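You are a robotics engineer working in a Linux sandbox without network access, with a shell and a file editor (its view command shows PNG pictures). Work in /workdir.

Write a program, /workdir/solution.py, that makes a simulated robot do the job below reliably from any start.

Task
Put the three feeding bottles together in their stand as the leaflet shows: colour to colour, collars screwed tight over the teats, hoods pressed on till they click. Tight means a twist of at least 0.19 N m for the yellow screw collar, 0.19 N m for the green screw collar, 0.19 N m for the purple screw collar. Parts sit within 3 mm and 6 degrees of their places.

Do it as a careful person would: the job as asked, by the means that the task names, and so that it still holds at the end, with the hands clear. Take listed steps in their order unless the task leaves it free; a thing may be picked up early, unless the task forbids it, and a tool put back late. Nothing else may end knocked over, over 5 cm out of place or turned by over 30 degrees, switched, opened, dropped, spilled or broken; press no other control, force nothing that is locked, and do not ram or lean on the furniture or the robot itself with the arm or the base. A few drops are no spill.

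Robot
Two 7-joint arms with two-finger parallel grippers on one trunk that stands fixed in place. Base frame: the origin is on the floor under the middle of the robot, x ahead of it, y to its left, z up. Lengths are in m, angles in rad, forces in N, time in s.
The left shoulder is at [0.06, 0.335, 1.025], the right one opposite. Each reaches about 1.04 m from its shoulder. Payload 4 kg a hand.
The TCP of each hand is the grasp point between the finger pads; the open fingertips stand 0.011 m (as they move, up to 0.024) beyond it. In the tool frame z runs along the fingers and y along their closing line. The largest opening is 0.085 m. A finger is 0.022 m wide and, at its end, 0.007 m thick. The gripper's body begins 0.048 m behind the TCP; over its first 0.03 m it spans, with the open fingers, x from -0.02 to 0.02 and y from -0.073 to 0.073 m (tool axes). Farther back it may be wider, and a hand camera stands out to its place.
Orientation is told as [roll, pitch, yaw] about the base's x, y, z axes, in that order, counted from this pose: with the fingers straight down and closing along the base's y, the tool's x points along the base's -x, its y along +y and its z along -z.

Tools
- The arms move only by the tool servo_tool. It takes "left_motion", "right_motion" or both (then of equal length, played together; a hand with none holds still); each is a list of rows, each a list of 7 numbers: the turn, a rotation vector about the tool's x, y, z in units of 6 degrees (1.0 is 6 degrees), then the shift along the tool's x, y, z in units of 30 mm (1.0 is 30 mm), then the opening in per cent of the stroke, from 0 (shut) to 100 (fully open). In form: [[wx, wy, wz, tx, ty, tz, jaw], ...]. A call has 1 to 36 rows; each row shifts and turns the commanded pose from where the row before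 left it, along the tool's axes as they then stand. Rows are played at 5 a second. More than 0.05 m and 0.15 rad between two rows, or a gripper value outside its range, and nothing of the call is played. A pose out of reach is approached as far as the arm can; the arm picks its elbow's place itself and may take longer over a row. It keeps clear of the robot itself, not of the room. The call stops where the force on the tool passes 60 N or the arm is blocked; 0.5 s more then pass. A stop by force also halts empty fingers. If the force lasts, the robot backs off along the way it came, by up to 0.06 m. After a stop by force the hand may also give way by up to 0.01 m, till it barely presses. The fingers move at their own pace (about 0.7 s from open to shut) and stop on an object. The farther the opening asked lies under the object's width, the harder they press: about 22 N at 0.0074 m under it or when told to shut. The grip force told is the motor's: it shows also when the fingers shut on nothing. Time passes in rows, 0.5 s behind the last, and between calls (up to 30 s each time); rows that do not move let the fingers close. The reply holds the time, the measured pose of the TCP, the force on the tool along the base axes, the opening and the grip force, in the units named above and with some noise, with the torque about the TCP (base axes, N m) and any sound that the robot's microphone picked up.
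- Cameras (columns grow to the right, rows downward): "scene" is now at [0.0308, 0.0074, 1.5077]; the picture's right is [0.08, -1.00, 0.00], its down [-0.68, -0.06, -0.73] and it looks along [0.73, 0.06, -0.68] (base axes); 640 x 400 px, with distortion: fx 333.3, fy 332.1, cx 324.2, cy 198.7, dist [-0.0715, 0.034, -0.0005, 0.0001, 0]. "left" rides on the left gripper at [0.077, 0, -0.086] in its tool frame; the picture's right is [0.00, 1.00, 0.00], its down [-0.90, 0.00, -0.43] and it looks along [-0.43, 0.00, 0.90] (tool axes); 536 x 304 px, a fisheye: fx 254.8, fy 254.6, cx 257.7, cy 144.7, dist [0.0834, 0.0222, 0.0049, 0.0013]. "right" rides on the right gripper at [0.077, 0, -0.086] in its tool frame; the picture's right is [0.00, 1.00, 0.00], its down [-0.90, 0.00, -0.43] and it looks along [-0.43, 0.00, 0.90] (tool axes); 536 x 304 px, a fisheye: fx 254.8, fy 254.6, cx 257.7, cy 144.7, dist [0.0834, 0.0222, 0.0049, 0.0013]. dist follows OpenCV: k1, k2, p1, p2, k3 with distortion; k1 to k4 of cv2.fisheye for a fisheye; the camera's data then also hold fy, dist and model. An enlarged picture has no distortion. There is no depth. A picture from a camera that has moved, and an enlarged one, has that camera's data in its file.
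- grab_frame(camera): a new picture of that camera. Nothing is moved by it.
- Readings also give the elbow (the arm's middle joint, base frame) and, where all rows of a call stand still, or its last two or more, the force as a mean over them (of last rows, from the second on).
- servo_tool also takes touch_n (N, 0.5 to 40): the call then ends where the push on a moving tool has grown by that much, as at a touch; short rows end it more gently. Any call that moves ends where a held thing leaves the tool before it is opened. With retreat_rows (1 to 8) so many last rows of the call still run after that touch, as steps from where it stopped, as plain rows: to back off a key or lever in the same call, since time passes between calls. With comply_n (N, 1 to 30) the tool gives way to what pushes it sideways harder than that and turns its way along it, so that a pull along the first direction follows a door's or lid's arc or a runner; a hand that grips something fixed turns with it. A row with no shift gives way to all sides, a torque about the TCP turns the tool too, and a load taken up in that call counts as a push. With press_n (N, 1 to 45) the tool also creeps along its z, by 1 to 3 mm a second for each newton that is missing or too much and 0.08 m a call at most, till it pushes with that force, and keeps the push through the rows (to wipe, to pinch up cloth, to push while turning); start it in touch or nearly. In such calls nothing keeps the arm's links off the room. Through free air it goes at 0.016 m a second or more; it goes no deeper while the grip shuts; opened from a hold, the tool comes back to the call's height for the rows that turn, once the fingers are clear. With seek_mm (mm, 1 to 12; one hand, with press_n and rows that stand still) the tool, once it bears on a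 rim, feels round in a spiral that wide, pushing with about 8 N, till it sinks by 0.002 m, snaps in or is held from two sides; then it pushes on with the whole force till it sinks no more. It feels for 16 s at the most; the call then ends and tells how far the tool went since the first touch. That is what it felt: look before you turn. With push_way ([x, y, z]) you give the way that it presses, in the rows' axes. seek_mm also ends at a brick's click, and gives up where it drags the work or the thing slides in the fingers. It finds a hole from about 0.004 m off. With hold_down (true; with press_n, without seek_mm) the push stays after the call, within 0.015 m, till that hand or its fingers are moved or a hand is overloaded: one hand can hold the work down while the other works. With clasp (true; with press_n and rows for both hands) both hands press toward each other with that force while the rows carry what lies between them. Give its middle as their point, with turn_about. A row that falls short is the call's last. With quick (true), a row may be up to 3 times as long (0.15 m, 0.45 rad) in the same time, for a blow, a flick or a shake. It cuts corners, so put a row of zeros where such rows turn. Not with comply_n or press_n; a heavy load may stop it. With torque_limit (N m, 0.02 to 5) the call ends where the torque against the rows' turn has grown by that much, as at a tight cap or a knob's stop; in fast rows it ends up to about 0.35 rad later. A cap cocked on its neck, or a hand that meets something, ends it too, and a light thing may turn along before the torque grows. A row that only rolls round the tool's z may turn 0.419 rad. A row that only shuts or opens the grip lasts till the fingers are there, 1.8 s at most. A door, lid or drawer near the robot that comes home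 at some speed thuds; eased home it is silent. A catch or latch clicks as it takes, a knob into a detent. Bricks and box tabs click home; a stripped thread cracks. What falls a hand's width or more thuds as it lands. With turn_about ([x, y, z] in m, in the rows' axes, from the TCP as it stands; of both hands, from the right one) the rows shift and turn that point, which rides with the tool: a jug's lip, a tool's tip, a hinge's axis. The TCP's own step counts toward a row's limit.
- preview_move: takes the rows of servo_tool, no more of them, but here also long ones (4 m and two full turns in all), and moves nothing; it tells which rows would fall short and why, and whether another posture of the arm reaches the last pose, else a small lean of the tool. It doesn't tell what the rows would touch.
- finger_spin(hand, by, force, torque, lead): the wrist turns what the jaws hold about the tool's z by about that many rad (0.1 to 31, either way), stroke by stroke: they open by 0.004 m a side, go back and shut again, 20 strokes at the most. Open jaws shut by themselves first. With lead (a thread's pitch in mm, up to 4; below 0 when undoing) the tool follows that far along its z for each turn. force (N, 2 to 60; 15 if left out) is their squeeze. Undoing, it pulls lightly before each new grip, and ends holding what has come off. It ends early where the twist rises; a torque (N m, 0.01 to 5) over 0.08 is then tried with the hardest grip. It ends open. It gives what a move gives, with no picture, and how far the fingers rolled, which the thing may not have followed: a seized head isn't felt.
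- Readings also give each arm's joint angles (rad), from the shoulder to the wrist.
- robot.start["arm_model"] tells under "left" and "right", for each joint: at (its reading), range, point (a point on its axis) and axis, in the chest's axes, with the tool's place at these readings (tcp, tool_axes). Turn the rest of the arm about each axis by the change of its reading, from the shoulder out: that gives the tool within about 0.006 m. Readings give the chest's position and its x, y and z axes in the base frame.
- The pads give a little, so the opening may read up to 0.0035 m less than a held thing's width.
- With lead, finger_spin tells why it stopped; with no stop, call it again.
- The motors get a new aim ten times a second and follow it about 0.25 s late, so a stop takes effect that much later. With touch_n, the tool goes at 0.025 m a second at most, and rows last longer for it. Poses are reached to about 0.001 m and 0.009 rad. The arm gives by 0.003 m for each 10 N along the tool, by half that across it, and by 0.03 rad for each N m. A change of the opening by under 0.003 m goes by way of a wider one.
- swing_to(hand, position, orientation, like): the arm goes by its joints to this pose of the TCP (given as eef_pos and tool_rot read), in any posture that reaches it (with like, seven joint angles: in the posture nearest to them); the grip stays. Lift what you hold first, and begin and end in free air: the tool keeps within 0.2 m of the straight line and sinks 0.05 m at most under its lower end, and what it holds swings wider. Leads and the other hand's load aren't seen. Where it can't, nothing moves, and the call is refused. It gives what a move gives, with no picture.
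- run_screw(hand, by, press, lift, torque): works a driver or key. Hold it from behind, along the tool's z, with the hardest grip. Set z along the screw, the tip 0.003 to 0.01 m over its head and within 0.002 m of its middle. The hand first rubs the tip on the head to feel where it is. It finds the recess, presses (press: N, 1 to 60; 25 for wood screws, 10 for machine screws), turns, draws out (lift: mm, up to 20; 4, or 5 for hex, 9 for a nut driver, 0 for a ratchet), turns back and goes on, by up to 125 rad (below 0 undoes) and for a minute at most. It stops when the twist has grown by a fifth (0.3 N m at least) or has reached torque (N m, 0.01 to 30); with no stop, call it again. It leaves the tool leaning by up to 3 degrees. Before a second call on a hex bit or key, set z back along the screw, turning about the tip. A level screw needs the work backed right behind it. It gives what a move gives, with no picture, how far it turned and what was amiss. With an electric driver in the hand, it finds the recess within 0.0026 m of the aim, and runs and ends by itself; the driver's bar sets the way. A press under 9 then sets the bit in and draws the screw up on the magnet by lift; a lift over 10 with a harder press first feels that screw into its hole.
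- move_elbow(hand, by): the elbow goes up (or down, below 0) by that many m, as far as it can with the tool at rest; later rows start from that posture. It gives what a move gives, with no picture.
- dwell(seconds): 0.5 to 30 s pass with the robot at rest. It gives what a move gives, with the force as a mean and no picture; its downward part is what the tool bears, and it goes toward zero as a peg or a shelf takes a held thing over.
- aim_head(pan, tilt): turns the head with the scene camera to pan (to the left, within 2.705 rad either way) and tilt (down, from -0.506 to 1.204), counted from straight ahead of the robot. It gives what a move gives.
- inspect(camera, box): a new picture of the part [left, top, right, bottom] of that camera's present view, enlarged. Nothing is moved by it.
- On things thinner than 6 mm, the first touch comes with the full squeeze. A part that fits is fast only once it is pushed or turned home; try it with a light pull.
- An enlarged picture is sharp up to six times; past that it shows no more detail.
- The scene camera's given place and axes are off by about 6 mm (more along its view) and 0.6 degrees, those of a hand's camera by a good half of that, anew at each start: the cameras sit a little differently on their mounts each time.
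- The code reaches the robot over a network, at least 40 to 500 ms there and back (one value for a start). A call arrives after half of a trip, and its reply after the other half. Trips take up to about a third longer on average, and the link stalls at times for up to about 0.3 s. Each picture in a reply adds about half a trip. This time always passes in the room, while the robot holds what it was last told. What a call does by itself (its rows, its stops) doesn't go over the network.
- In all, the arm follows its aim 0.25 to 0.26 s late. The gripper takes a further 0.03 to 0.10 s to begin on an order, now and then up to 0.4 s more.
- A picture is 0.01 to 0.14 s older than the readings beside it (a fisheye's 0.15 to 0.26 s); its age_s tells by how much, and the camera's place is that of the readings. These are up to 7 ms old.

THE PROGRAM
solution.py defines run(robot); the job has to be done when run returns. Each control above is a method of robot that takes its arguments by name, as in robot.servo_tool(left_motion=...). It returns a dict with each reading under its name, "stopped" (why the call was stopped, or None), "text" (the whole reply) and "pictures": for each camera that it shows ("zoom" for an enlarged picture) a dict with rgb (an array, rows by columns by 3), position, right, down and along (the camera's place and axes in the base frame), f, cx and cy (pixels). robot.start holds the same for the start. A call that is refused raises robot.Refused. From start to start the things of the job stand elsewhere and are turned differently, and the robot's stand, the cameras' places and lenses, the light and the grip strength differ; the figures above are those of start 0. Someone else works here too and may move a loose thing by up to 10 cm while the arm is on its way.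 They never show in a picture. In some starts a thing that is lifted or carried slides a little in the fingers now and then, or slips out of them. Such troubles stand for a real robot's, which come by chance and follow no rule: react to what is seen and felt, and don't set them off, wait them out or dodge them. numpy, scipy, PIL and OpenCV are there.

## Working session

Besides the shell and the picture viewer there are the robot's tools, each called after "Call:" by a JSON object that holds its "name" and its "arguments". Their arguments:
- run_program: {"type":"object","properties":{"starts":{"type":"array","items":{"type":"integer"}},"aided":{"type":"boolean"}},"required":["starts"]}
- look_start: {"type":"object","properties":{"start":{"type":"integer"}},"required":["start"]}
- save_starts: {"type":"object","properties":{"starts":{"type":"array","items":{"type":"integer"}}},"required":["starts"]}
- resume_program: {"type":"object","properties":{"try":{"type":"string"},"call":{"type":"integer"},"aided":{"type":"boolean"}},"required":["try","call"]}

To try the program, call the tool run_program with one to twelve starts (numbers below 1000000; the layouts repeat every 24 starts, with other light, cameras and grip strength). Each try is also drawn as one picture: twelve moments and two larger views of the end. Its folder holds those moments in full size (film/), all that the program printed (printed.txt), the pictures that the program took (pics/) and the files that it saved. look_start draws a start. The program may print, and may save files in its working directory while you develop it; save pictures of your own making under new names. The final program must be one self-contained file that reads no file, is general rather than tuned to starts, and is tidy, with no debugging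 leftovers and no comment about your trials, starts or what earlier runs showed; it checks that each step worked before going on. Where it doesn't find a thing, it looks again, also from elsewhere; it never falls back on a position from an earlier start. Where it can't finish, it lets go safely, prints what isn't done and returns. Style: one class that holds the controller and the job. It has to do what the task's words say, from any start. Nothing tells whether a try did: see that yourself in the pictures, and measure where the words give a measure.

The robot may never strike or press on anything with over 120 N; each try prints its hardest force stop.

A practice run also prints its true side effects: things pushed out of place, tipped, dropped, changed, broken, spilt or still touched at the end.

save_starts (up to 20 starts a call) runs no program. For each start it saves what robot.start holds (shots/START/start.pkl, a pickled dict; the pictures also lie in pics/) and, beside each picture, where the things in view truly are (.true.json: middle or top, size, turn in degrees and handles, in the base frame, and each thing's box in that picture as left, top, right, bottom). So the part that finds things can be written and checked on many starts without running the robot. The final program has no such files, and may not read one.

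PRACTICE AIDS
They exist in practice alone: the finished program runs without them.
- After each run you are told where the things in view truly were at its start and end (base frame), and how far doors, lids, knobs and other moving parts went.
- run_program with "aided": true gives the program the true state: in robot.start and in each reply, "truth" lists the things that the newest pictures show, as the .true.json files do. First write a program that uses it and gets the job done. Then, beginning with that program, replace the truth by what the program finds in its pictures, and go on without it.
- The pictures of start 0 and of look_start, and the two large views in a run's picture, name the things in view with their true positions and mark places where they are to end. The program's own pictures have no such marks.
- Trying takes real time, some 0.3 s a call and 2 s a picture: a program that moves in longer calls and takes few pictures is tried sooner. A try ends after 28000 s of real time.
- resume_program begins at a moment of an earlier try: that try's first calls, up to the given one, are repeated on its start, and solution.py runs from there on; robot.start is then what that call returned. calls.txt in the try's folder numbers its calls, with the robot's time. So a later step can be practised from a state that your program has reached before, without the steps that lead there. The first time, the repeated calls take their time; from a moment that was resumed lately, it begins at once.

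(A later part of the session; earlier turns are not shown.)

```bash
cd /workdir; for s in 2 26; do grep -A90 "NOTE GRIP" runs/034_start$s/log.txt | sed 's/ q \[[^]]*\]//; s/, / /g; s/\[[0-9.]*|[0-9]*\] servo//' | tr '\n' '@' | sed 's/ *@other F/ || /g' | tr '@' '\n' | cut -c1-170; done
```

```text
NOTE GRIP collar FIRST still [-0.3  0.4 -0.1] 0.31 slid [ 0.3  0.5 -0.8] turned [ 0.1 -0.0  0.0] 0.51 | ERR [-1.  -0.2  1.1] tilt 0
#82  r n=20 [0.4911 -0.1866 1.122] h79.9 l30.0 r-0.1 F [-0.4 0.0 0.7] T [-0.02 -0.01 -0.01] o 0.0 g 29.5   
#83  r n=11 [0.492 -0.1857 0.9453] h79.9 l30.0 r-0.1 F [-0.7 -0.5 -1.2] T [0.02 0.0 -0.01] o 0.0 g 29.5 {'touch_n': 4}  
#84  r n=13 [0.4913 -0.1861 0.9313] h79.9 l30.0 r-0.1 F [0.5 -0.7 1.3] T [0.01 -0.01 0.01] o 0.0 g 29.8 {'touch_n': 3} stopped in row 9 (right hand): the force on the too
#85 grab_frame {'camera': 'right'}
#86  r n=3 [0.4914 -0.186 0.9312] h79.9 l30.1 r0.0 F [-1.9 0.2 7.7] T [0.04 0.1 0.0] o 0.0 g 30.2   
#87  r n=3 [0.4914 -0.1859 0.9311] h80.0 l30.1 r0.1 F [-3.2 -2.3 16.4] T [-0.01 0.15 0.03] o 0.0 g 29.5   
#88  r n=3 [0.4914 -0.1859 0.931] h79.9 l30.2 r0.1 F [-3.5 -2.8 22.9] T [0.05 0.19 0.07] o 0.0 g 30.0   
#89  l n=4 [0.4819 -0.1089 0.9297] h-49.9 l23.8 r0.1 F [1.4 -0.5 -3.9] T [0.13 -0.04 0.02] o 0.0559 g 36.4 ||  [-3.4 -2.3 21.8] [0.4915 -0.1859 0.931]
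#90  l n=4 [0.4818 -0.1088 0.9298] h-49.8 l23.7 r0.1 F [3.9 -0.5 -9.2] T [-0.03 -0.07 0.06] o 0.0559 g 36.7 ||  [-3.2 -2.7 22.8] [0.4915 -0.1858 0.931]
#91  l n=4 [0.4816 -0.1087 0.9299] h-49.8 l23.5 r0.2 F [3.5 -0.2 -12.1] T [-0.02 -0.06 -0.01] o 0.0559 g 36.6 ||  [-3.8 0.2 22.3] [0.4913 -0.1856 0.931]
#92  l n=4 [0.4809 -0.1085 0.93] h-49.7 l23.3 r0.2 F [4.5 -2.8 -16.2] T [0.01 -0.01 0.13] o 0.0559 g 36.6 ||  [-4.5 0.0 23.2] [0.4909 -0.1854 0.931]
#93  l n=4 [0.481 -0.1085 0.9316] h-49.6 l23.0 r0.0 F [3.8 -2.3 -18.0] T [0.1 -0.13 0.12] o 0.0559 g 36.8 ||  [-4.5 -0.1 25.2] [0.4907 -0.1851 0.932]
#94  l n=4 [0.4808 -0.1078 0.9331] h-49.7 l22.9 r0.0 F [4.0 -2.6 -20.4] T [0.13 -0.1 0.06] o 0.0559 g 35.9 ||  [-5.1 0.2 28.3] [0.491 -0.1846 0.9329]
#95  l n=4 [0.4804 -0.1076 0.9352] h-49.9 l22.8 r0.1 F [4.4 -3.0 -22.6] T [0.12 -0.12 0.03] o 0.0559 g 37.0 ||  [-5.9 1.5 30.2] [0.4909 -0.1845 0.9341]
#96  l n=4 [0.4804 -0.107 0.9369] h-49.8 l22.7 r0.1 F [4.3 -4.0 -23.8] T [0.08 -0.08 0.02] o 0.0559 g 36.5 ||  [-6.3 1.0 32.5] [0.4908 -0.1842 0.9351]
#97  l n=4 [0.4799 -0.1068 0.939] h-49.9 l22.7 r0.0 F [4.9 -3.8 -25.6] T [0.07 -0.14 -0.04] o 0.0559 g 36.7 ||  [-6.9 0.3 35.0] [0.4909 -0.184 0.9362]
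#98  l n=4 [0.4801 -0.1067 0.9411] h-50.0 l22.6 r0.0 F [5.4 -4.1 -27.5] T [0.11 -0.11 -0.05] o 0.0559 g 36.9 ||  [-6.7 1.1 36.9] [0.4909 -0.1838 0.9374]
#99  l n=4 [0.4796 -0.1064 0.9418] h-49.9 l22.5 r0.1 F [7.0 -4.7 -27.8] T [0.08 -0.16 0.04] o 0.0559 g 36.7 ||  [-7.8 0.6 39.2] [0.4907 -0.1837 0.9377]
#100  l n=4 [0.4799 -0.1065 0.9427] h-50.0 l22.3 r0.1 F [6.4 -4.2 -29.8] T [0.12 -0.16 -0.03] o 0.0559 g 36.6 ||  [-7.8 1.6 39.2] [0.4908 -0.1836 0.9382]
#101  l n=4 [0.4799 -0.1065 0.943] h-50.0 l22.0 r0.2 F [4.7 -4.2 -29.2] T [0.11 -0.19 -0.02] o 0.0559 g 36.3 ||  [-7.2 1.6 39.8] [0.4908 -0.1836 0.9382]
#102  l n=4 [0.4792 -0.1065 0.9433] h-49.9 l21.8 r0.3 F [7.0 -3.6 -27.7] T [0.07 -0.17 0.02] o 0.0559 g 36.1 ||  [-7.3 1.5 38.7] [0.4904 -0.1835 0.938]
#103 grab_frame {'camera': 'left'}
#104  l n=3 [0.4781 -0.1061 0.9435] h-48.4 l21.8 r0.0 F [4.1 -2.9 -28.2] T [0.05 -0.1 -0.23] o 0.0559 g 36.0 ||  [-6.3 2.0 38.4] [0.4912 -0.1832 0.9381]
#105  l n=3 [0.4767 -0.1068 0.9435] h-46.4 l21.6 r-0.1 F [1.3 -4.1 -27.5] T [0.08 -0.11 -0.45] o 0.0559 g 36.0 ||  [-4.4 1.6 36.8] [0.4924 -0.1835 0.938]
#106  l n=3 [0.4773 -0.1072 0.9452] h-44.0 l21.6 r0.2 F [-2.6 -0.1 -26.2] T [0.11 0.04 -0.49] o 0.0559 g 37.2 ||  [-0.4 3.3 37.4] [0.4947 -0.1839 0.9383]
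#107  l n=3 [0.4772 -0.1073 0.9465] h-42.1 l22.0 r0.3 F [-2.8 -1.9 -26.8] T [0.04 0.1 -0.54] o 0.056 g 36.8 ||  [0.4 2.8 36.2] [0.4949 -0.184 0.938]
#108  l n=3 [0.4846 -0.1119 0.9955] h-44.4 l25.6 r-0.4 F [0.8 0.9 -0.9] T [-0.04 -0.01 0.0] o 0.0001 g 22.2  stopped in row 3 (left hand): the held thing left the tool; t
PRINT Traceback (most recent call last):
  File "solution.py" line 1712 in run
    try: MAIN(job)
         ~~~~^^^^^
  File "solution.py" line 1740 in MAIN
    job.play(h,[np.r_[job.pose(h)[:3],base[3]+d*DEG,job.pose(h)[4]]],rest=2); log('other F' job.state['right_contact_force'] job.state['right_eef_pos'])
    ~~~~~~~~^^^^^^^^^^^^^^^^^^^^^^^^^^^^^^^^^^^^^^^^^^^^^^^^^^^^^^^^^^^^^^^^
  File "solution.py" line 458 in play
    self.command(self.robot.servo_tool **{hand + "_motion": rows} **options)
    ~~~~~~~~~~~~^^^^^^^^^^^^^^^^^^^^^^^^^^^^^^^^^^^^^^^^^^^^^^^^^^^^^^^^^^^^^^
  File "solution.py" line 422 in command
    raise RuntimeError(f"the {named(held.part)} slipped out of the fingers")
RuntimeError: the green collar slipped out of the fingers

PRINT clock 192.8 troubles 0
NOTE GRIP collar FIRST still [-0.4  0.3 -0.2] 0.27 slid [ 0.4  0.5 -1.1] turned [0.2 0.0 0.0] 0.49 | ERR [-0.6 -0.3  0.9] tilt 0
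#82  r n=20 [0.4897 -0.1841 1.1178] h80.1 l30.2 r-0.2 F [-0.6 0.1 -1.0] T [0.0 0.02 0.01] o 0.0002 g 22.2   
#83  r n=11 [0.4918 -0.1868 0.9473] h80.2 l29.8 r0.0 F [0.1 -0.4 -0.8] T [0.02 0.0 0.03] o 0.0002 g 22.5 {'touch_n': 4}  
#84  r n=13 [0.4916 -0.1867 0.9311] h80.1 l29.8 r0.0 F [0.6 -0.2 1.0] T [-0.01 0.01 0.02] o 0.0002 g 22.5 {'touch_n': 3} stopped in row 10 (right hand): the force on the 
#85 grab_frame {'camera': 'right'}
#86  r n=3 [0.4918 -0.1867 0.931] h80.1 l29.8 r0.1 F [-2.1 -0.6 8.2] T [0.05 0.06 0.0] o 0.0002 g 22.3   
#87  r n=3 [0.4919 -0.1867 0.9309] h80.2 l29.9 r0.1 F [-3.1 -1.1 16.4] T [0.04 0.16 0.02] o 0.0002 g 22.7   
#88  r n=3 [0.492 -0.1867 0.9308] h80.2 l30.0 r0.2 F [-4.6 -0.6 24.3] T [0.04 0.28 -0.01] o 0.0002 g 22.6   
#89  l n=4 [0.481 -0.1085 0.9297] h-49.7 l24.1 r-0.3 F [3.4 -1.9 -3.4] T [-0.07 -0.05 0.02] o 0.0556 g 27.6 ||  [-4.6 -1.1 25.7] [0.4921 -0.1866 0.9308]
#90  l n=4 [0.481 -0.1084 0.9298] h-49.6 l24.0 r-0.2 F [4.2 -1.8 -6.6] T [0.0 -0.07 0.0] o 0.0556 g 28.0 ||  [-4.3 -1.3 24.2] [0.4922 -0.1866 0.9308]
#91  l n=4 [0.481 -0.1078 0.9298] h-49.5 l23.8 r-0.2 F [4.9 -2.1 -12.6] T [-0.06 -0.09 0.05] o 0.0556 g 27.5 ||  [-4.1 -0.9 25.4] [0.4921 -0.1861 0.9308]
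#92  l n=4 [0.481 -0.1076 0.9299] h-49.5 l23.6 r-0.2 F [4.0 -2.8 -14.1] T [-0.1 -0.1 0.06] o 0.0556 g 27.8 ||  [-5.6 -0.4 24.4] [0.4923 -0.1856 0.9308]
#93  l n=4 [0.4805 -0.1068 0.9304] h-49.5 l23.3 r-0.2 F [5.1 -4.4 -17.0] T [-0.06 -0.07 0.12] o 0.0556 g 27.4 ||  [-5.4 0.3 24.7] [0.4918 -0.1853 0.9307]
#94  l n=4 [0.4801 -0.1066 0.9321] h-49.5 l23.0 r-0.3 F [5.1 -3.8 -21.4] T [0.04 -0.07 0.12] o 0.0556 g 27.0 ||  [-5.5 1.5 28.1] [0.4917 -0.1846 0.932]
#95  l n=4 [0.4797 -0.1063 0.9337] h-49.5 l23.0 r-0.3 F [5.1 -3.5 -22.6] T [0.05 -0.04 0.12] o 0.0556 g 27.5 ||  [-7.3 1.5 28.9] [0.4917 -0.1843 0.9329]
#96  l n=4 [0.4796 -0.106 0.9357] h-49.6 l22.8 r-0.3 F [5.6 -2.9 -23.8] T [0.1 -0.05 0.05] o 0.0556 g 27.7 ||  [-6.7 1.2 31.2] [0.4914 -0.1845 0.9339]
#97  l n=4 [0.4796 -0.1063 0.9371] h-49.6 l22.8 r-0.3 F [5.2 -3.4 -24.9] T [0.04 -0.1 0.02] o 0.0556 g 27.5 ||  [-6.9 1.0 33.6] [0.4917 -0.1845 0.9347]
#98  l n=4 [0.4792 -0.1059 0.9394] h-49.6 l22.7 r-0.3 F [6.9 -4.3 -26.0] T [0.06 -0.11 0.04] o 0.0556 g 27.2 ||  [-8.0 -0.2 36.5] [0.4916 -0.1844 0.9359]
#99  l n=4 [0.4788 -0.106 0.9406] h-49.6 l22.6 r-0.3 F [5.8 -4.2 -27.4] T [0.11 -0.07 -0.01] o 0.0556 g 27.4 ||  [-9.2 1.0 38.1] [0.4914 -0.1839 0.9365]
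#100  l n=4 [0.4786 -0.1054 0.9415] h-49.6 l22.5 r-0.2 F [7.3 -4.0 -28.1] T [0.03 -0.12 0.0] o 0.0556 g 28.0 ||  [-8.9 1.8 38.3] [0.4913 -0.1838 0.9369]
#101  l n=4 [0.4784 -0.1052 0.9432] h-50.0 l22.2 r-0.1 F [5.4 -2.2 -27.8] T [0.09 -0.06 -0.15] o 0.0556 g 27.2 ||  [-7.8 1.3 38.1] [0.4914 -0.1836 0.9367]
#102  l n=4 [0.478 -0.1048 0.9445] h-49.9 l22.1 r0.0 F [5.8 -3.5 -27.6] T [0.07 -0.07 -0.16] o 0.0556 g 27.9 ||  [-8.2 1.4 38.5] [0.4913 -0.1836 0.9369]
#103 grab_frame {'camera': 'left'}
#104  l n=3 [0.4766 -0.1051 0.945] h-48.2 l22.0 r-0.1 F [3.7 -1.7 -27.2] T [0.09 0.01 -0.38] o 0.0556 g 27.2 ||  [-7.2 1.7 37.9] [0.4927 -0.1839 0.937]
#105  l n=3 [0.4777 -0.1064 0.9472] h-46.4 l22.0 r0.1 F [-0.3 1.3 -27.5] T [0.13 0.05 -0.43] o 0.0556 g 28.1 ||  [-2.4 1.2 36.7] [0.4952 -0.1849 0.938]
#106  l n=3 [0.484 -0.1142 0.9905] h-43.5 l26.0 r0.5 F [0.3 -0.3 -1.7] T [-0.06 -0.04 0.0] o 0.0004 g 19.8  stopped in row 3 (left hand): the held thing left the tool; th
PRINT Traceback (most recent call last):
  File "solution.py" line 1712 in run
    try: MAIN(job)
         ~~~~^^^^^
  File "solution.py" line 1740 in MAIN
    job.play(h,[np.r_[job.pose(h)[:3],base[3]+d*DEG,job.pose(h)[4]]],rest=2); log('other F' job.state['right_contact_force'] job.state['right_eef_pos'])
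    ~~~~~~~~^^^^^^^^^^^^^^^^^^^^^^^^^^^^^^^^^^^^^^^^^^^^^^^^^^^^^^^^^^^^^^^^
  File "solution.py" line 458 in play
    self.command(self.robot.servo_tool **{hand + "_motion": rows} **options)
    ~~~~~~~~~~~~^^^^^^^^^^^^^^^^^^^^^^^^^^^^^^^^^^^^^^^^^^^^^^^^^^^^^^^^^^^^^^
  File "solution.py" line 422 in command
    raise RuntimeError(f"the {named(held.part)} slipped out of the fingers")
RuntimeError: the green collar slipped out of the fingers

PRINT clock 216.5 troubles 0
```

```bash
cd /workdir && ls && wc -l src/* && cat build.sh && cat src/a_head.py
```

```text
__pycache__
build.sh
dev
layouts.py
mont.py
old
pics
runs
shots
showlog.py
solution.py
src
start0
view
  377 src/a_head.py
  415 src/c_move.py
  460 src/d_see.py
  403 src/e_job.py
    4 src/f_tail.py
 1659 total
#!/bin/bash
cd /workdir
S="src/a_head.py src/c_move.py src/d_see.py src/e_job.py"
case $1 in
final) cat $S src/f_tail.py | grep -v '^ *self\.note(' > solution.py;;
dev) cat $S dev/spy.py dev/real.py $2 > solution.py;;
esac
python3 -m py_compile solution.py && wc -l solution.py
"""Puts three feeding bottles together in their stand, guided by the two hand cameras.

A hand's pose is [x, y, z, heading, lean]: the fingers close along a level line, the camera is on the
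side that the heading points to, and the lean tips the fingers from straight down toward that side.
"""
from itertools import product
from types import SimpleNamespace

import cv2
import numpy as np
from scipy.ndimage import map_coordinates
from scipy.optimize import least_squares
from scipy.spatial import ConvexHull, KDTree
from scipy.spatial.transform import Rotation

DEG = np.pi / 180
UP = np.array([0.0, 0.0, 1.0])
HANDS = ("left", "right")
SIDE = {"left": 1, "right": -1}
OTHER = {"left": "right", "right": "left"}
COLOURS = ("yellow", "green", "purple")
KINDS = ("bottle", "teat", "collar", "hood")
HUES = {"yellow": 80 * DEG, "green": 155 * DEG, "purple": 306 * DEG, None: 73 * DEG}

SHOULDER = np.array([0.06, 0.335, 1.025])
UPPER_ARM, FOREARM, WRIST_TO_TCP = 0.4208, 0.3143, 0.3095
STROKE = 0.085
CAMERA = np.array([0.077, 0.0, -0.086])
CAMERA_AXES = Rotation.from_euler("zy", [90, -25.5], degrees=True).as_matrix()
TOOL_AT_ZERO = np.diag([-1.0, 1.0, -1.0])

COUNTER_GUESS = 0.9
RING_SPACING, RING_HEIGHT, HOLE_FLOOR, TRAY_FLOOR, TRAY_RIM = 0.088, 0.0305, 0.008, 0.004, 0.012
TRAVEL_HEIGHT, PARK_HEIGHT = 0.22, 0.32
HEADINGS, LEANS = np.arange(-130, 131, 10) * DEG, np.arange(0, 49, 6) * DEG
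RIGHTING_LEANS = np.arange(-72, 81, 8) * DEG
THREAD_PITCH, COLLAR_HOME = 0.003, 0.0955
# A collar counts as tight once the twist has been over one of these values for so many small steps.
TIGHT_TWISTS = ((3, 0.275), (9, 0.225))

# bulk: (radius, top) of cylinders that enclose the part; width and opening: of the fingers when shut on it and
# when approaching; pads: the heights between which they hold it; seat: its foot over the bottle's when set on;
# entry: how far over its seat the fit gets close; patch: (radius, height) of a circle that has the part's colour;
# waists: the heights at which it is held when it has fallen; rocking: the tilt from which it rights itself.
PARTS = {
    "bottle": SimpleNamespace(bulk=[(0.028, 0.092), (0.022, 0.108)], width=0.056, opening=0.074,
                              pads=(0.054, 0.082), seat=0.0, entry=0.0225, patch=(0.028, 0.070),
                              waists=(0.066, 0.051, 0.036), rocking=10 * DEG),
    "teat": SimpleNamespace(bulk=[(0.021, 0.007), (0.016, 0.028), (0.007, 0.044)], width=0.032, opening=0.056,
                            pads=(0.0085, 0.019), seat=0.104, entry=0.004, patch=(0.009, 0.014),
                            waists=(0.008,), rocking=25 * DEG),
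    "collar": SimpleNamespace(bulk=[(0.028, 0.021)], width=0.056, opening=0.068,
                              pads=(0.002, 0.013), seat=0.0995, entry=0.012, patch=(0.021, 0.019),
                              waists=(0.007,), rocking=40 * DEG),
    "hood": SimpleNamespace(bulk=[(0.028, 0.036), (0.018, 0.046)], width=0.056, opening=0.070,
                            pads=(0.005, 0.019), seat=0.109, entry=0.008, patch=(0.014, 0.024),
                            waists=(0.010,), rocking=27 * DEG),
}

# Half sections of the round things: radius and height in mm, and how that corner shows in a picture.
SMOOTH, CREASE, CLEAR = range(3)
SECTIONS = {
    "ring": [(36.3, 0, CLEAR), (30.55, 0, CLEAR)],
    "bottle": [(0, 0, SMOOTH), (28, 0, SMOOTH), (28.3, 63.8, CREASE), (28.3, 76.8, CREASE), (26.5, 84.5, SMOOTH),
               (20.5, 93, SMOOTH), (21.8, 98, CREASE), (21.5, 106, CLEAR), (20.5, 108, SMOOTH), (18.5, 108, CLEAR),
               (18.5, 91, SMOOTH), (24, 80, SMOOTH), (0, 80, SMOOTH)],
    "teat": [(0, 0, SMOOTH), (17, 0, SMOOTH), (17, 4, SMOOTH), (20.7, 4, SMOOTH), (20.9, 6.4, CREASE),
             (16.5, 7, SMOOTH), (16.3, 10, CREASE), (16.2, 18.2, SMOOTH), (14.1, 23.7, SMOOTH), (8, 30, SMOOTH),
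             (5.7, 34, SMOOTH), (5.7, 38, SMOOTH), (6.4, 41.2, SMOOTH), (4, 44.2, CREASE), (0, 44.2, SMOOTH)],
    "collar": [(22, 0, CREASE), (27.9, 0, CREASE), (27.6, 14, CREASE), (25, 14, SMOOTH), (24.9, 19.3, CREASE),
               (23.5, 21, CREASE), (17, 21, CREASE), (17, 16, SMOOTH), (22, 16, SMOOTH)],
    "hood": [(0, 0, SMOOTH), (28.2, 0, CLEAR), (28.1, 17.5, SMOOTH), (25.1, 33.2, SMOOTH), (22, 37.5, SMOOTH),
             (18, 41, SMOOTH), (13, 43.5, SMOOTH), (8, 45, SMOOTH), (0, 46, SMOOTH)],
}

# The rounds of a match: how much the edges are blurred, how many guesses are kept and how many each one begets.
MATCH_ROUNDS = ((0.0012, 24, 20), (0.0008, 24, 20), (0.0006, 12, 20), (0.0004, 6, 30), (0.0002, 2, 60),
                (0.0001, 1, 100), (0.00005, 1, 100))
ROUGH_ROUNDS = ((0.002, 5, 20), (0.0012, 3, 20), (0.0008, 1, 40))
POOR_MATCH, FAIR_MATCH, GOOD_MATCH = 0.17, 0.25, 0.31
MOST_TROUBLES = 16


def axes(heading, lean):
    """The tool's axes as columns; the angles may be arrays."""
    heading, lean = np.broadcast_arrays(heading, lean)
    ch, sh, cl, sl = np.cos(heading), np.sin(heading), np.cos(lean), np.sin(lean)
    rows = [[cl * ch, sh, sl * ch], [cl * sh, -ch, sl * sh], [sl, 0 * sl, -cl]]
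    return np.moveaxis(np.array(rows), (0, 1), (-2, -1))


def level(heading):
    return np.stack([np.cos(heading), np.sin(heading), 0 * heading], -1)


def tallness(kind):
    return max(height for _, height, _ in SECTIONS[kind]) / 1000


def middle(part):
    return part.foot + part.axis * tallness(part.kind) / 2


def tilt(part):
    return np.arccos(np.clip(part.axis[2], -1, 1))


def has_fallen(part):
    return tilt(part) > 15 * DEG


def underside(kind, axis):
    """How far the lowest point of a part with this axis lies under its foot."""
    return max(radius * np.hypot(*axis[:2]) - height * axis[2] for radius, height, _ in SECTIONS[kind]) / 1000


def attitudes(kind):
    """Directions that the axis of a dropped part may have, close enough together to start a match from."""
    tilts, around = ((0, 90), 16) if kind == "bottle" else ((0, 40, 80, 115, 150, 180), 10.5)
    return [np.cos(down) * UP + np.sin(down) * way for down in np.array(tilts) * DEG
            for way in level(np.linspace(0, 2 * np.pi, max(int(around * np.sin(down)), 1), endpoint=False))]


def altered(thing, **changes):
    return SimpleNamespace(**{**vars(thing), **changes})


def named(part):
    return f"{part.colour} {part.kind}" if part.colour else part.kind


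def cylinders(part):
    """Upright cylinders (x, y, radius, top) that enclose a part."""
    bulk = PARTS[part.kind].bulk
    if not has_fallen(part):
        return [[*part.foot[:2], radius, part.foot[2] + top] for radius, top in bulk]
    centres = part.foot + np.outer([0.15, 0.5, 0.85], part.axis * tallness(part.kind))
    return [[x, y, bulk[0][0], z + bulk[0][0] * max(np.sin(tilt(part)), 0.25)] for x, y, z in centres]


def apart(a, b):
    """The level distance between two points."""
    return np.linalg.norm((a - b)[..., :2], axis=-1)


def unit(vectors):
    return vectors / np.maximum(np.linalg.norm(vectors, axis=-1, keepdims=True), 1e-12)


def dot(a, b):
    return np.sum(a * b, -1)


def square_to(direction):
    """Two unit vectors at right angles to this one and to each other."""
    return np.linalg.svd(direction[None])[2][1:]


def wrapped(angle):
    return (angle + np.pi) % (2 * np.pi) - np.pi


def lifted(pose, by):
    return pose + np.array([0, 0, by, 0, 0])


def at_height(pose, z):
    pose = np.array(pose, float)
    pose[..., 2] = z
    return pose


def in_steps(poses, step, turn):
    """Closely spaced poses along the straight lines from the first pose through the others."""
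    steps = []
    for start, goal in zip(poses, poses[1:]):
        count = int(max(np.linalg.norm((goal - start)[:3]) / step, np.hypot(*(goal - start)[3:]) / turn)) + 1
        steps.extend(np.linspace(start, goal, count + 1)[1:])
    return steps


def excess(value, limit, unit):
    """A cost that grows once the value is over its limit."""
    return (np.maximum(value - limit, 0) / unit) ** 2


def fingertip(opening):
    """How far the fingertips stand beyond the TCP."""
    return np.interp(opening, [0, 0.032, 0.056, 0.072, STROKE], [0.024, 0.0232, 0.020, 0.016, 0.011])


def hand_boxes(opening):
    """Boxes (low corner, high corner) in the tool frame that enclose the hand."""
    gap, tip = opening / 2, fingertip(opening)
    link = 0.060 + 0.15 * opening
    finger = [((-0.011, gap, tip - 0.006), (0.011, gap + 0.007, tip)),
              ((-0.011, gap, tip - 0.040), (0.011, gap + 0.0135, tip - 0.006)),
              ((-0.015, gap, tip - 0.055), (0.015, gap + 0.031, tip - 0.040)),
              ((-0.019, 0.020, -0.085), (0.019, max(link, gap + 0.031), tip - 0.055))]
    mirrored = [((a[0], -b[1], a[2]), (b[0], -a[1], b[2])) for a, b in finger]
    rest = [((-0.019, -0.020, -0.100), (0.019, 0.020, -0.046)),
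            ((-0.035, -0.035, -0.200), (0.035, 0.035, -0.097)),
            ((-0.054, -0.016, -0.116), (-0.030, 0.016, -0.079)),
            ((0.035, -0.006, -0.120), (0.068, 0.006, -0.100)),
            ((0.066, -0.012, -0.110), (0.094, 0.012, -0.079)),
            ((0.035, -0.045, -0.162), (0.080, 0.045, -0.135)),
            ((-0.042, -0.042, -0.350), (0.042, 0.042, -0.200))]
    return np.array(finger + mirrored + rest)


def hand_points(opening):
    """Points on the edges of the hand's boxes, in the tool frame."""
    points = []
    for low, high in hand_boxes(opening):
        spacing = 0.015 if high[2] > -0.09 else 0.03
        ticks = [np.linspace(a, b, int((b - a) / spacing) + 2) for a, b in zip(low, high)]
        grid = np.array(list(product(*ticks)))
        points.append(grid[(np.isclose(grid, low) | np.isclose(grid, high)).sum(1) >= 2])
    return np.concatenate(points)


def placed(points, poses):
    """Tool-frame points in the base frame, for each pose."""
    return poses[..., None, :3] + points @ np.swapaxes(axes(poses[..., 3], poses[..., 4]), -1, -2)


def grasp_poses(foot, pads, width, heading, lean):
    """Poses that hold an upright round part with the pads' lowest corner at pads[0] above its foot."""
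    heading, lean = np.broadcast_arrays(heading, lean)
    half, slope = (pads[1] - pads[0]) / 2, np.tan(np.maximum(lean, 1e-3))
    ahead = np.minimum(half / slope, 0.022 / np.cos(lean) - half * slope)
    corner = foot + pads[0] * UP - level(heading) * ((ahead - half * slope) / 2)[..., None]
    tcp = corner - axes(heading, lean) @ np.array([-0.011, 0, fingertip(width)])
    return np.concatenate([tcp, heading[..., None], lean[..., None]], -1)


def bearing(hand, point):
    return np.arctan2(point[..., 1] - SIDE[hand] * SHOULDER[1], point[..., 0] - SHOULDER[0])


def posture(hand, poses, flipped=False):
    """Joint angles with the elbow up (the wrist bent the other way if flipped), and the wrist from the shoulder."""
    mirror = np.array([1, SIDE[hand], 1])
    tool = axes(poses[..., 3], poses[..., 4])
    x, z = tool[..., 0] * mirror, tool[..., 2] * mirror
    wrist = poses[..., :3] * mirror - WRIST_TO_TCP * z - SHOULDER
    span, turn = np.linalg.norm(wrist, axis=-1), np.arctan2(wrist[..., 1], wrist[..., 0])
    elbow = np.arccos(np.clip((span ** 2 - UPPER_ARM ** 2 - FOREARM ** 2) / (2 * UPPER_ARM * FOREARM), -1, 1))
    rise = np.arcsin(wrist[..., 2] / span) + np.arctan2(FOREARM * np.sin(elbow), UPPER_ARM + FOREARM * np.cos(elbow))
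    forearm = level(turn) * np.cos(rise - elbow)[..., None] + UP * np.sin(rise - elbow)[..., None]
    across = level(turn + np.pi / 2)
    under = np.cross(across, forearm)
    sign = -1 if flipped else 1
    twist = np.arctan2(sign * dot(z, across), sign * dot(z, under))
    hinge = across * np.cos(twist)[..., None] - under * np.sin(twist)[..., None]
    roll = np.arctan2(-dot(x, hinge), -dot(x, np.cross(hinge, z)))
    bend = sign * np.arccos(np.clip(dot(z, forearm), -1, 1))
    return np.stack([-turn, np.pi / 2 - rise, 0 * turn, elbow, twist, bend, roll], -1), wrist


def strain(hand, poses, flipped=False):
    """How awkward the poses are for the arm: 0 where they are easy, infinite where they are out of reach."""
    joints, wrist = posture(hand, poses, flipped)
    span, out = np.linalg.norm(wrist, axis=-1), np.hypot(wrist[..., 0], wrist[..., 1])
    twist, bend, roll = np.moveaxis(np.abs(joints[..., 4:]), -1, 0)
    cost = (excess(span, 0.69, 0.02) + excess(-out, -0.37, 0.1 if flipped else 0.035) + excess(-bend, -0.6, 0.2)
            + excess(bend, 1.85, 0.1) + excess(twist, 1.2, 0.5) + excess(roll, 1.6, 0.5))
    able = (span < 0.725) & (span > 0.27) & (bend > 0.25) & (bend < 1.98) & (twist < 2.3) & (roll < 2.5)
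    return np.where(able, cost, np.inf)


def raised(hand, poses, z):
    """The poses at that height, leaning as much more as the arm needs to reach them."""
    poses = np.repeat(np.array(poses, float)[None], 13, 0)
    more = np.arange(13).reshape(-1, *[1] * (poses.ndim - 2))
    poses[..., 2] = z
    poses[..., 4] += 3 * DEG * more
    best = np.argmin(np.minimum(strain(hand, poses), 1e3) + 0.5 * more, 0)
    return np.take_along_axis(poses, best[None, ..., None], 0)[0]


def route(hand, start, goal):
    """Poses that lead from one high pose to another: straight if the arm can do that, else at one steady lean."""
    ways = [[goal]] + [[np.r_[start[:4], lean], np.r_[goal[:4], lean], goal] for lean in (start[4], goal[4], 20 * DEG)]
    return min(ways, key=lambda way: np.isinf(strain(hand, np.array(in_steps([start, *way], 0.02, 0.07)))).sum())


def fisheye(seen, lens):
    """The pixels at which points, given in the camera's axes, appear in its whole view."""
    out = np.maximum(np.hypot(seen[..., 0], seen[..., 1]), 1e-9)
    angle = np.arctan2(out, seen[..., 2])
    radius = angle * np.polyval([*lens["dist"][::-1], 1], angle ** 2)
    return seen[..., :2] * (radius / out)[..., None] * [lens["f"], lens["fy"]] + [lens["cx"], lens["cy"]]


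def fisheye_rays(pixels, lens):
    """The directions, in the camera's axes, of what appears at these pixels of its whole view."""
    flat, angles = (pixels - [lens["cx"], lens["cy"]]) / [lens["f"], lens["fy"]], np.linspace(0, 1.4, 300)
    angle = np.interp(apart(flat, 0), angles * np.polyval([*lens["dist"][::-1], 1], angles ** 2), angles)
    return np.column_stack([unit(flat) * np.sin(angle)[:, None], np.cos(angle)])


def chroma(rgb, colour):
    """How strongly white-balanced pixels have this colour's hue, and how far they are off it."""
    red, green, blue = np.moveaxis(np.log(rgb + 0.04), -1, 0)
    a, b, hue = red - green, (red + green) / 2 - blue, HUES[colour]
    return a * np.cos(hue) + b * np.sin(hue), b * np.cos(hue) - a * np.sin(hue)


def tint(rgb, colour):
    """How much the pixels look like this colour; the teats, which have none, are a pale yellow."""
    strength, off = chroma(rgb, colour)
    like = strength - 1.5 * np.abs(off)
    return np.nan_to_num(like if colour else np.minimum(like, 0.75 - 1.5 * like)).astype(np.float32)


def look_up(image, pixels, outside=0.0):
    """The image's values at these pixels (column, row)."""
    flat = pixels.reshape(-1, pixels.shape[-2], 2).astype(np.float32)
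    values = cv2.remap(image, flat, None, cv2.INTER_LINEAR, borderValue=(outside,) * 3)
    return values.reshape(*pixels.shape[:-1], *image.shape[2:])


def peaks(points, merit, least):
    """The best few of these grid points at which the merit has a peak."""
    merit = cv2.GaussianBlur(merit, (0, 0), 1.2)
    top = (merit == cv2.dilate(merit, np.ones((19, 19)))) & (merit > least)
    return list(points[top][np.argsort(-merit[top])][:8])


def edge_field(rgb):
    """The picture's sharp edges, all about equally strong, as the cosine and sine of twice their normal's angle."""
    mix = np.array([[1 / 3, 1 / 3, 1 / 3], [1, -1, 0], [0.6, 0.6, -1.2]], np.float32)
    down, right = np.gradient(cv2.GaussianBlur(np.sqrt(rgb + 0.02) @ mix.T, (0, 0), 1.0), axis=(0, 1))
    slope = np.sqrt(np.sum(right ** 2 + down ** 2, -1)) + 1e-6
    ridge = np.maximum(slope - cv2.GaussianBlur(slope, (0, 0), 2.5), 0)
    weight = ridge / (cv2.dilate(ridge, np.ones((5, 5))) + 0.003) / slope ** 2
    return np.stack([np.sum(right ** 2 - down ** 2, -1), 2 * dot(right, down)], -1) * weight[..., None]


def outline(kind, foot, axis, eye):
    """Points on the edges that an eye sees of a round thing, and the directions of these edges."""
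    corners, shows = np.array(SECTIONS[kind])[:, :2] / 1000, np.array(SECTIONS[kind])[:, 2]
    eye_up = (eye - foot) @ axis
    toward = unit(eye - foot - eye_up * axis + 1e-9 * level(0.3))
    eye_out = (eye - foot) @ toward
    sides = np.roll(corners, -1, 0) - corners
    normals = unit(sides[:, ::-1] * [1, -1])
    edges = []
    for k, (radius, height) in enumerate(corners):
        angles = np.linspace(0, 2 * np.pi, int(radius / 0.0003), endpoint=False)
        before, after = normals[[k - 1, k]] @ [eye_out * np.cos(angles) - radius, eye_up - height + 0 * angles] > 0
        convex = normals[k - 1] @ sides[k] < 0
        angles = angles[[(before != after) & convex, before | after, angles >= 0][int(shows[k])]]
        edges += [(radius * out + height * UP, np.cross(UP, out), shows[k] == CLEAR) for out in level(angles)]
        grazing = normals[k] @ [radius, height - eye_up] / max(normals[k, 0] * eye_out, 1e-9)
        if abs(grazing) < 1 and normals[k, 0] > 0:
            count = int(np.linalg.norm(sides[k]) / 0.002) + 1
            for out, part in product(level(np.arccos(grazing) * np.array([1, -1])), (np.arange(count) + 0.5) / count):
                side = sides[k, 0] * out + sides[k, 1] * UP
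                edges.append((radius * out + height * UP + part * side, unit(side), False))
    points, directions, clear = map(np.array, zip(*edges))
    solid = cv2.fillPoly(np.zeros((480, 160), np.uint8), [np.round(corners * 4000).astype(np.int32)], 1)
    rays = points[:, None] + unit([eye_out, 0, eye_up] - points)[:, None] * np.arange(0.001, 0.1, 0.001)[:, None]
    inside = map_coordinates(cv2.erode(solid, np.ones((5, 5))), [rays[..., 2] * 4000, apart(rays, 0) * 4000], order=0)
    seen = clear | ~inside.any(1)
    frame = np.array([toward, np.cross(axis, toward), axis])
    return foot + points[seen] @ frame, directions[seen] @ frame


def freedom(shifts, turns=()):
    """The ways in which a thing may be out of place, each by its likely size: rows of shift and rotation vector."""
    return np.array([[*shift, 0, 0, 0] for shift in shifts] + [[0, 0, 0, *turn] for turn in turns])


def stand_rings(x, y, z, heading):
    return np.array([x, y, z]) + np.outer([-1, 0, 1], RING_SPACING * level(heading))
```

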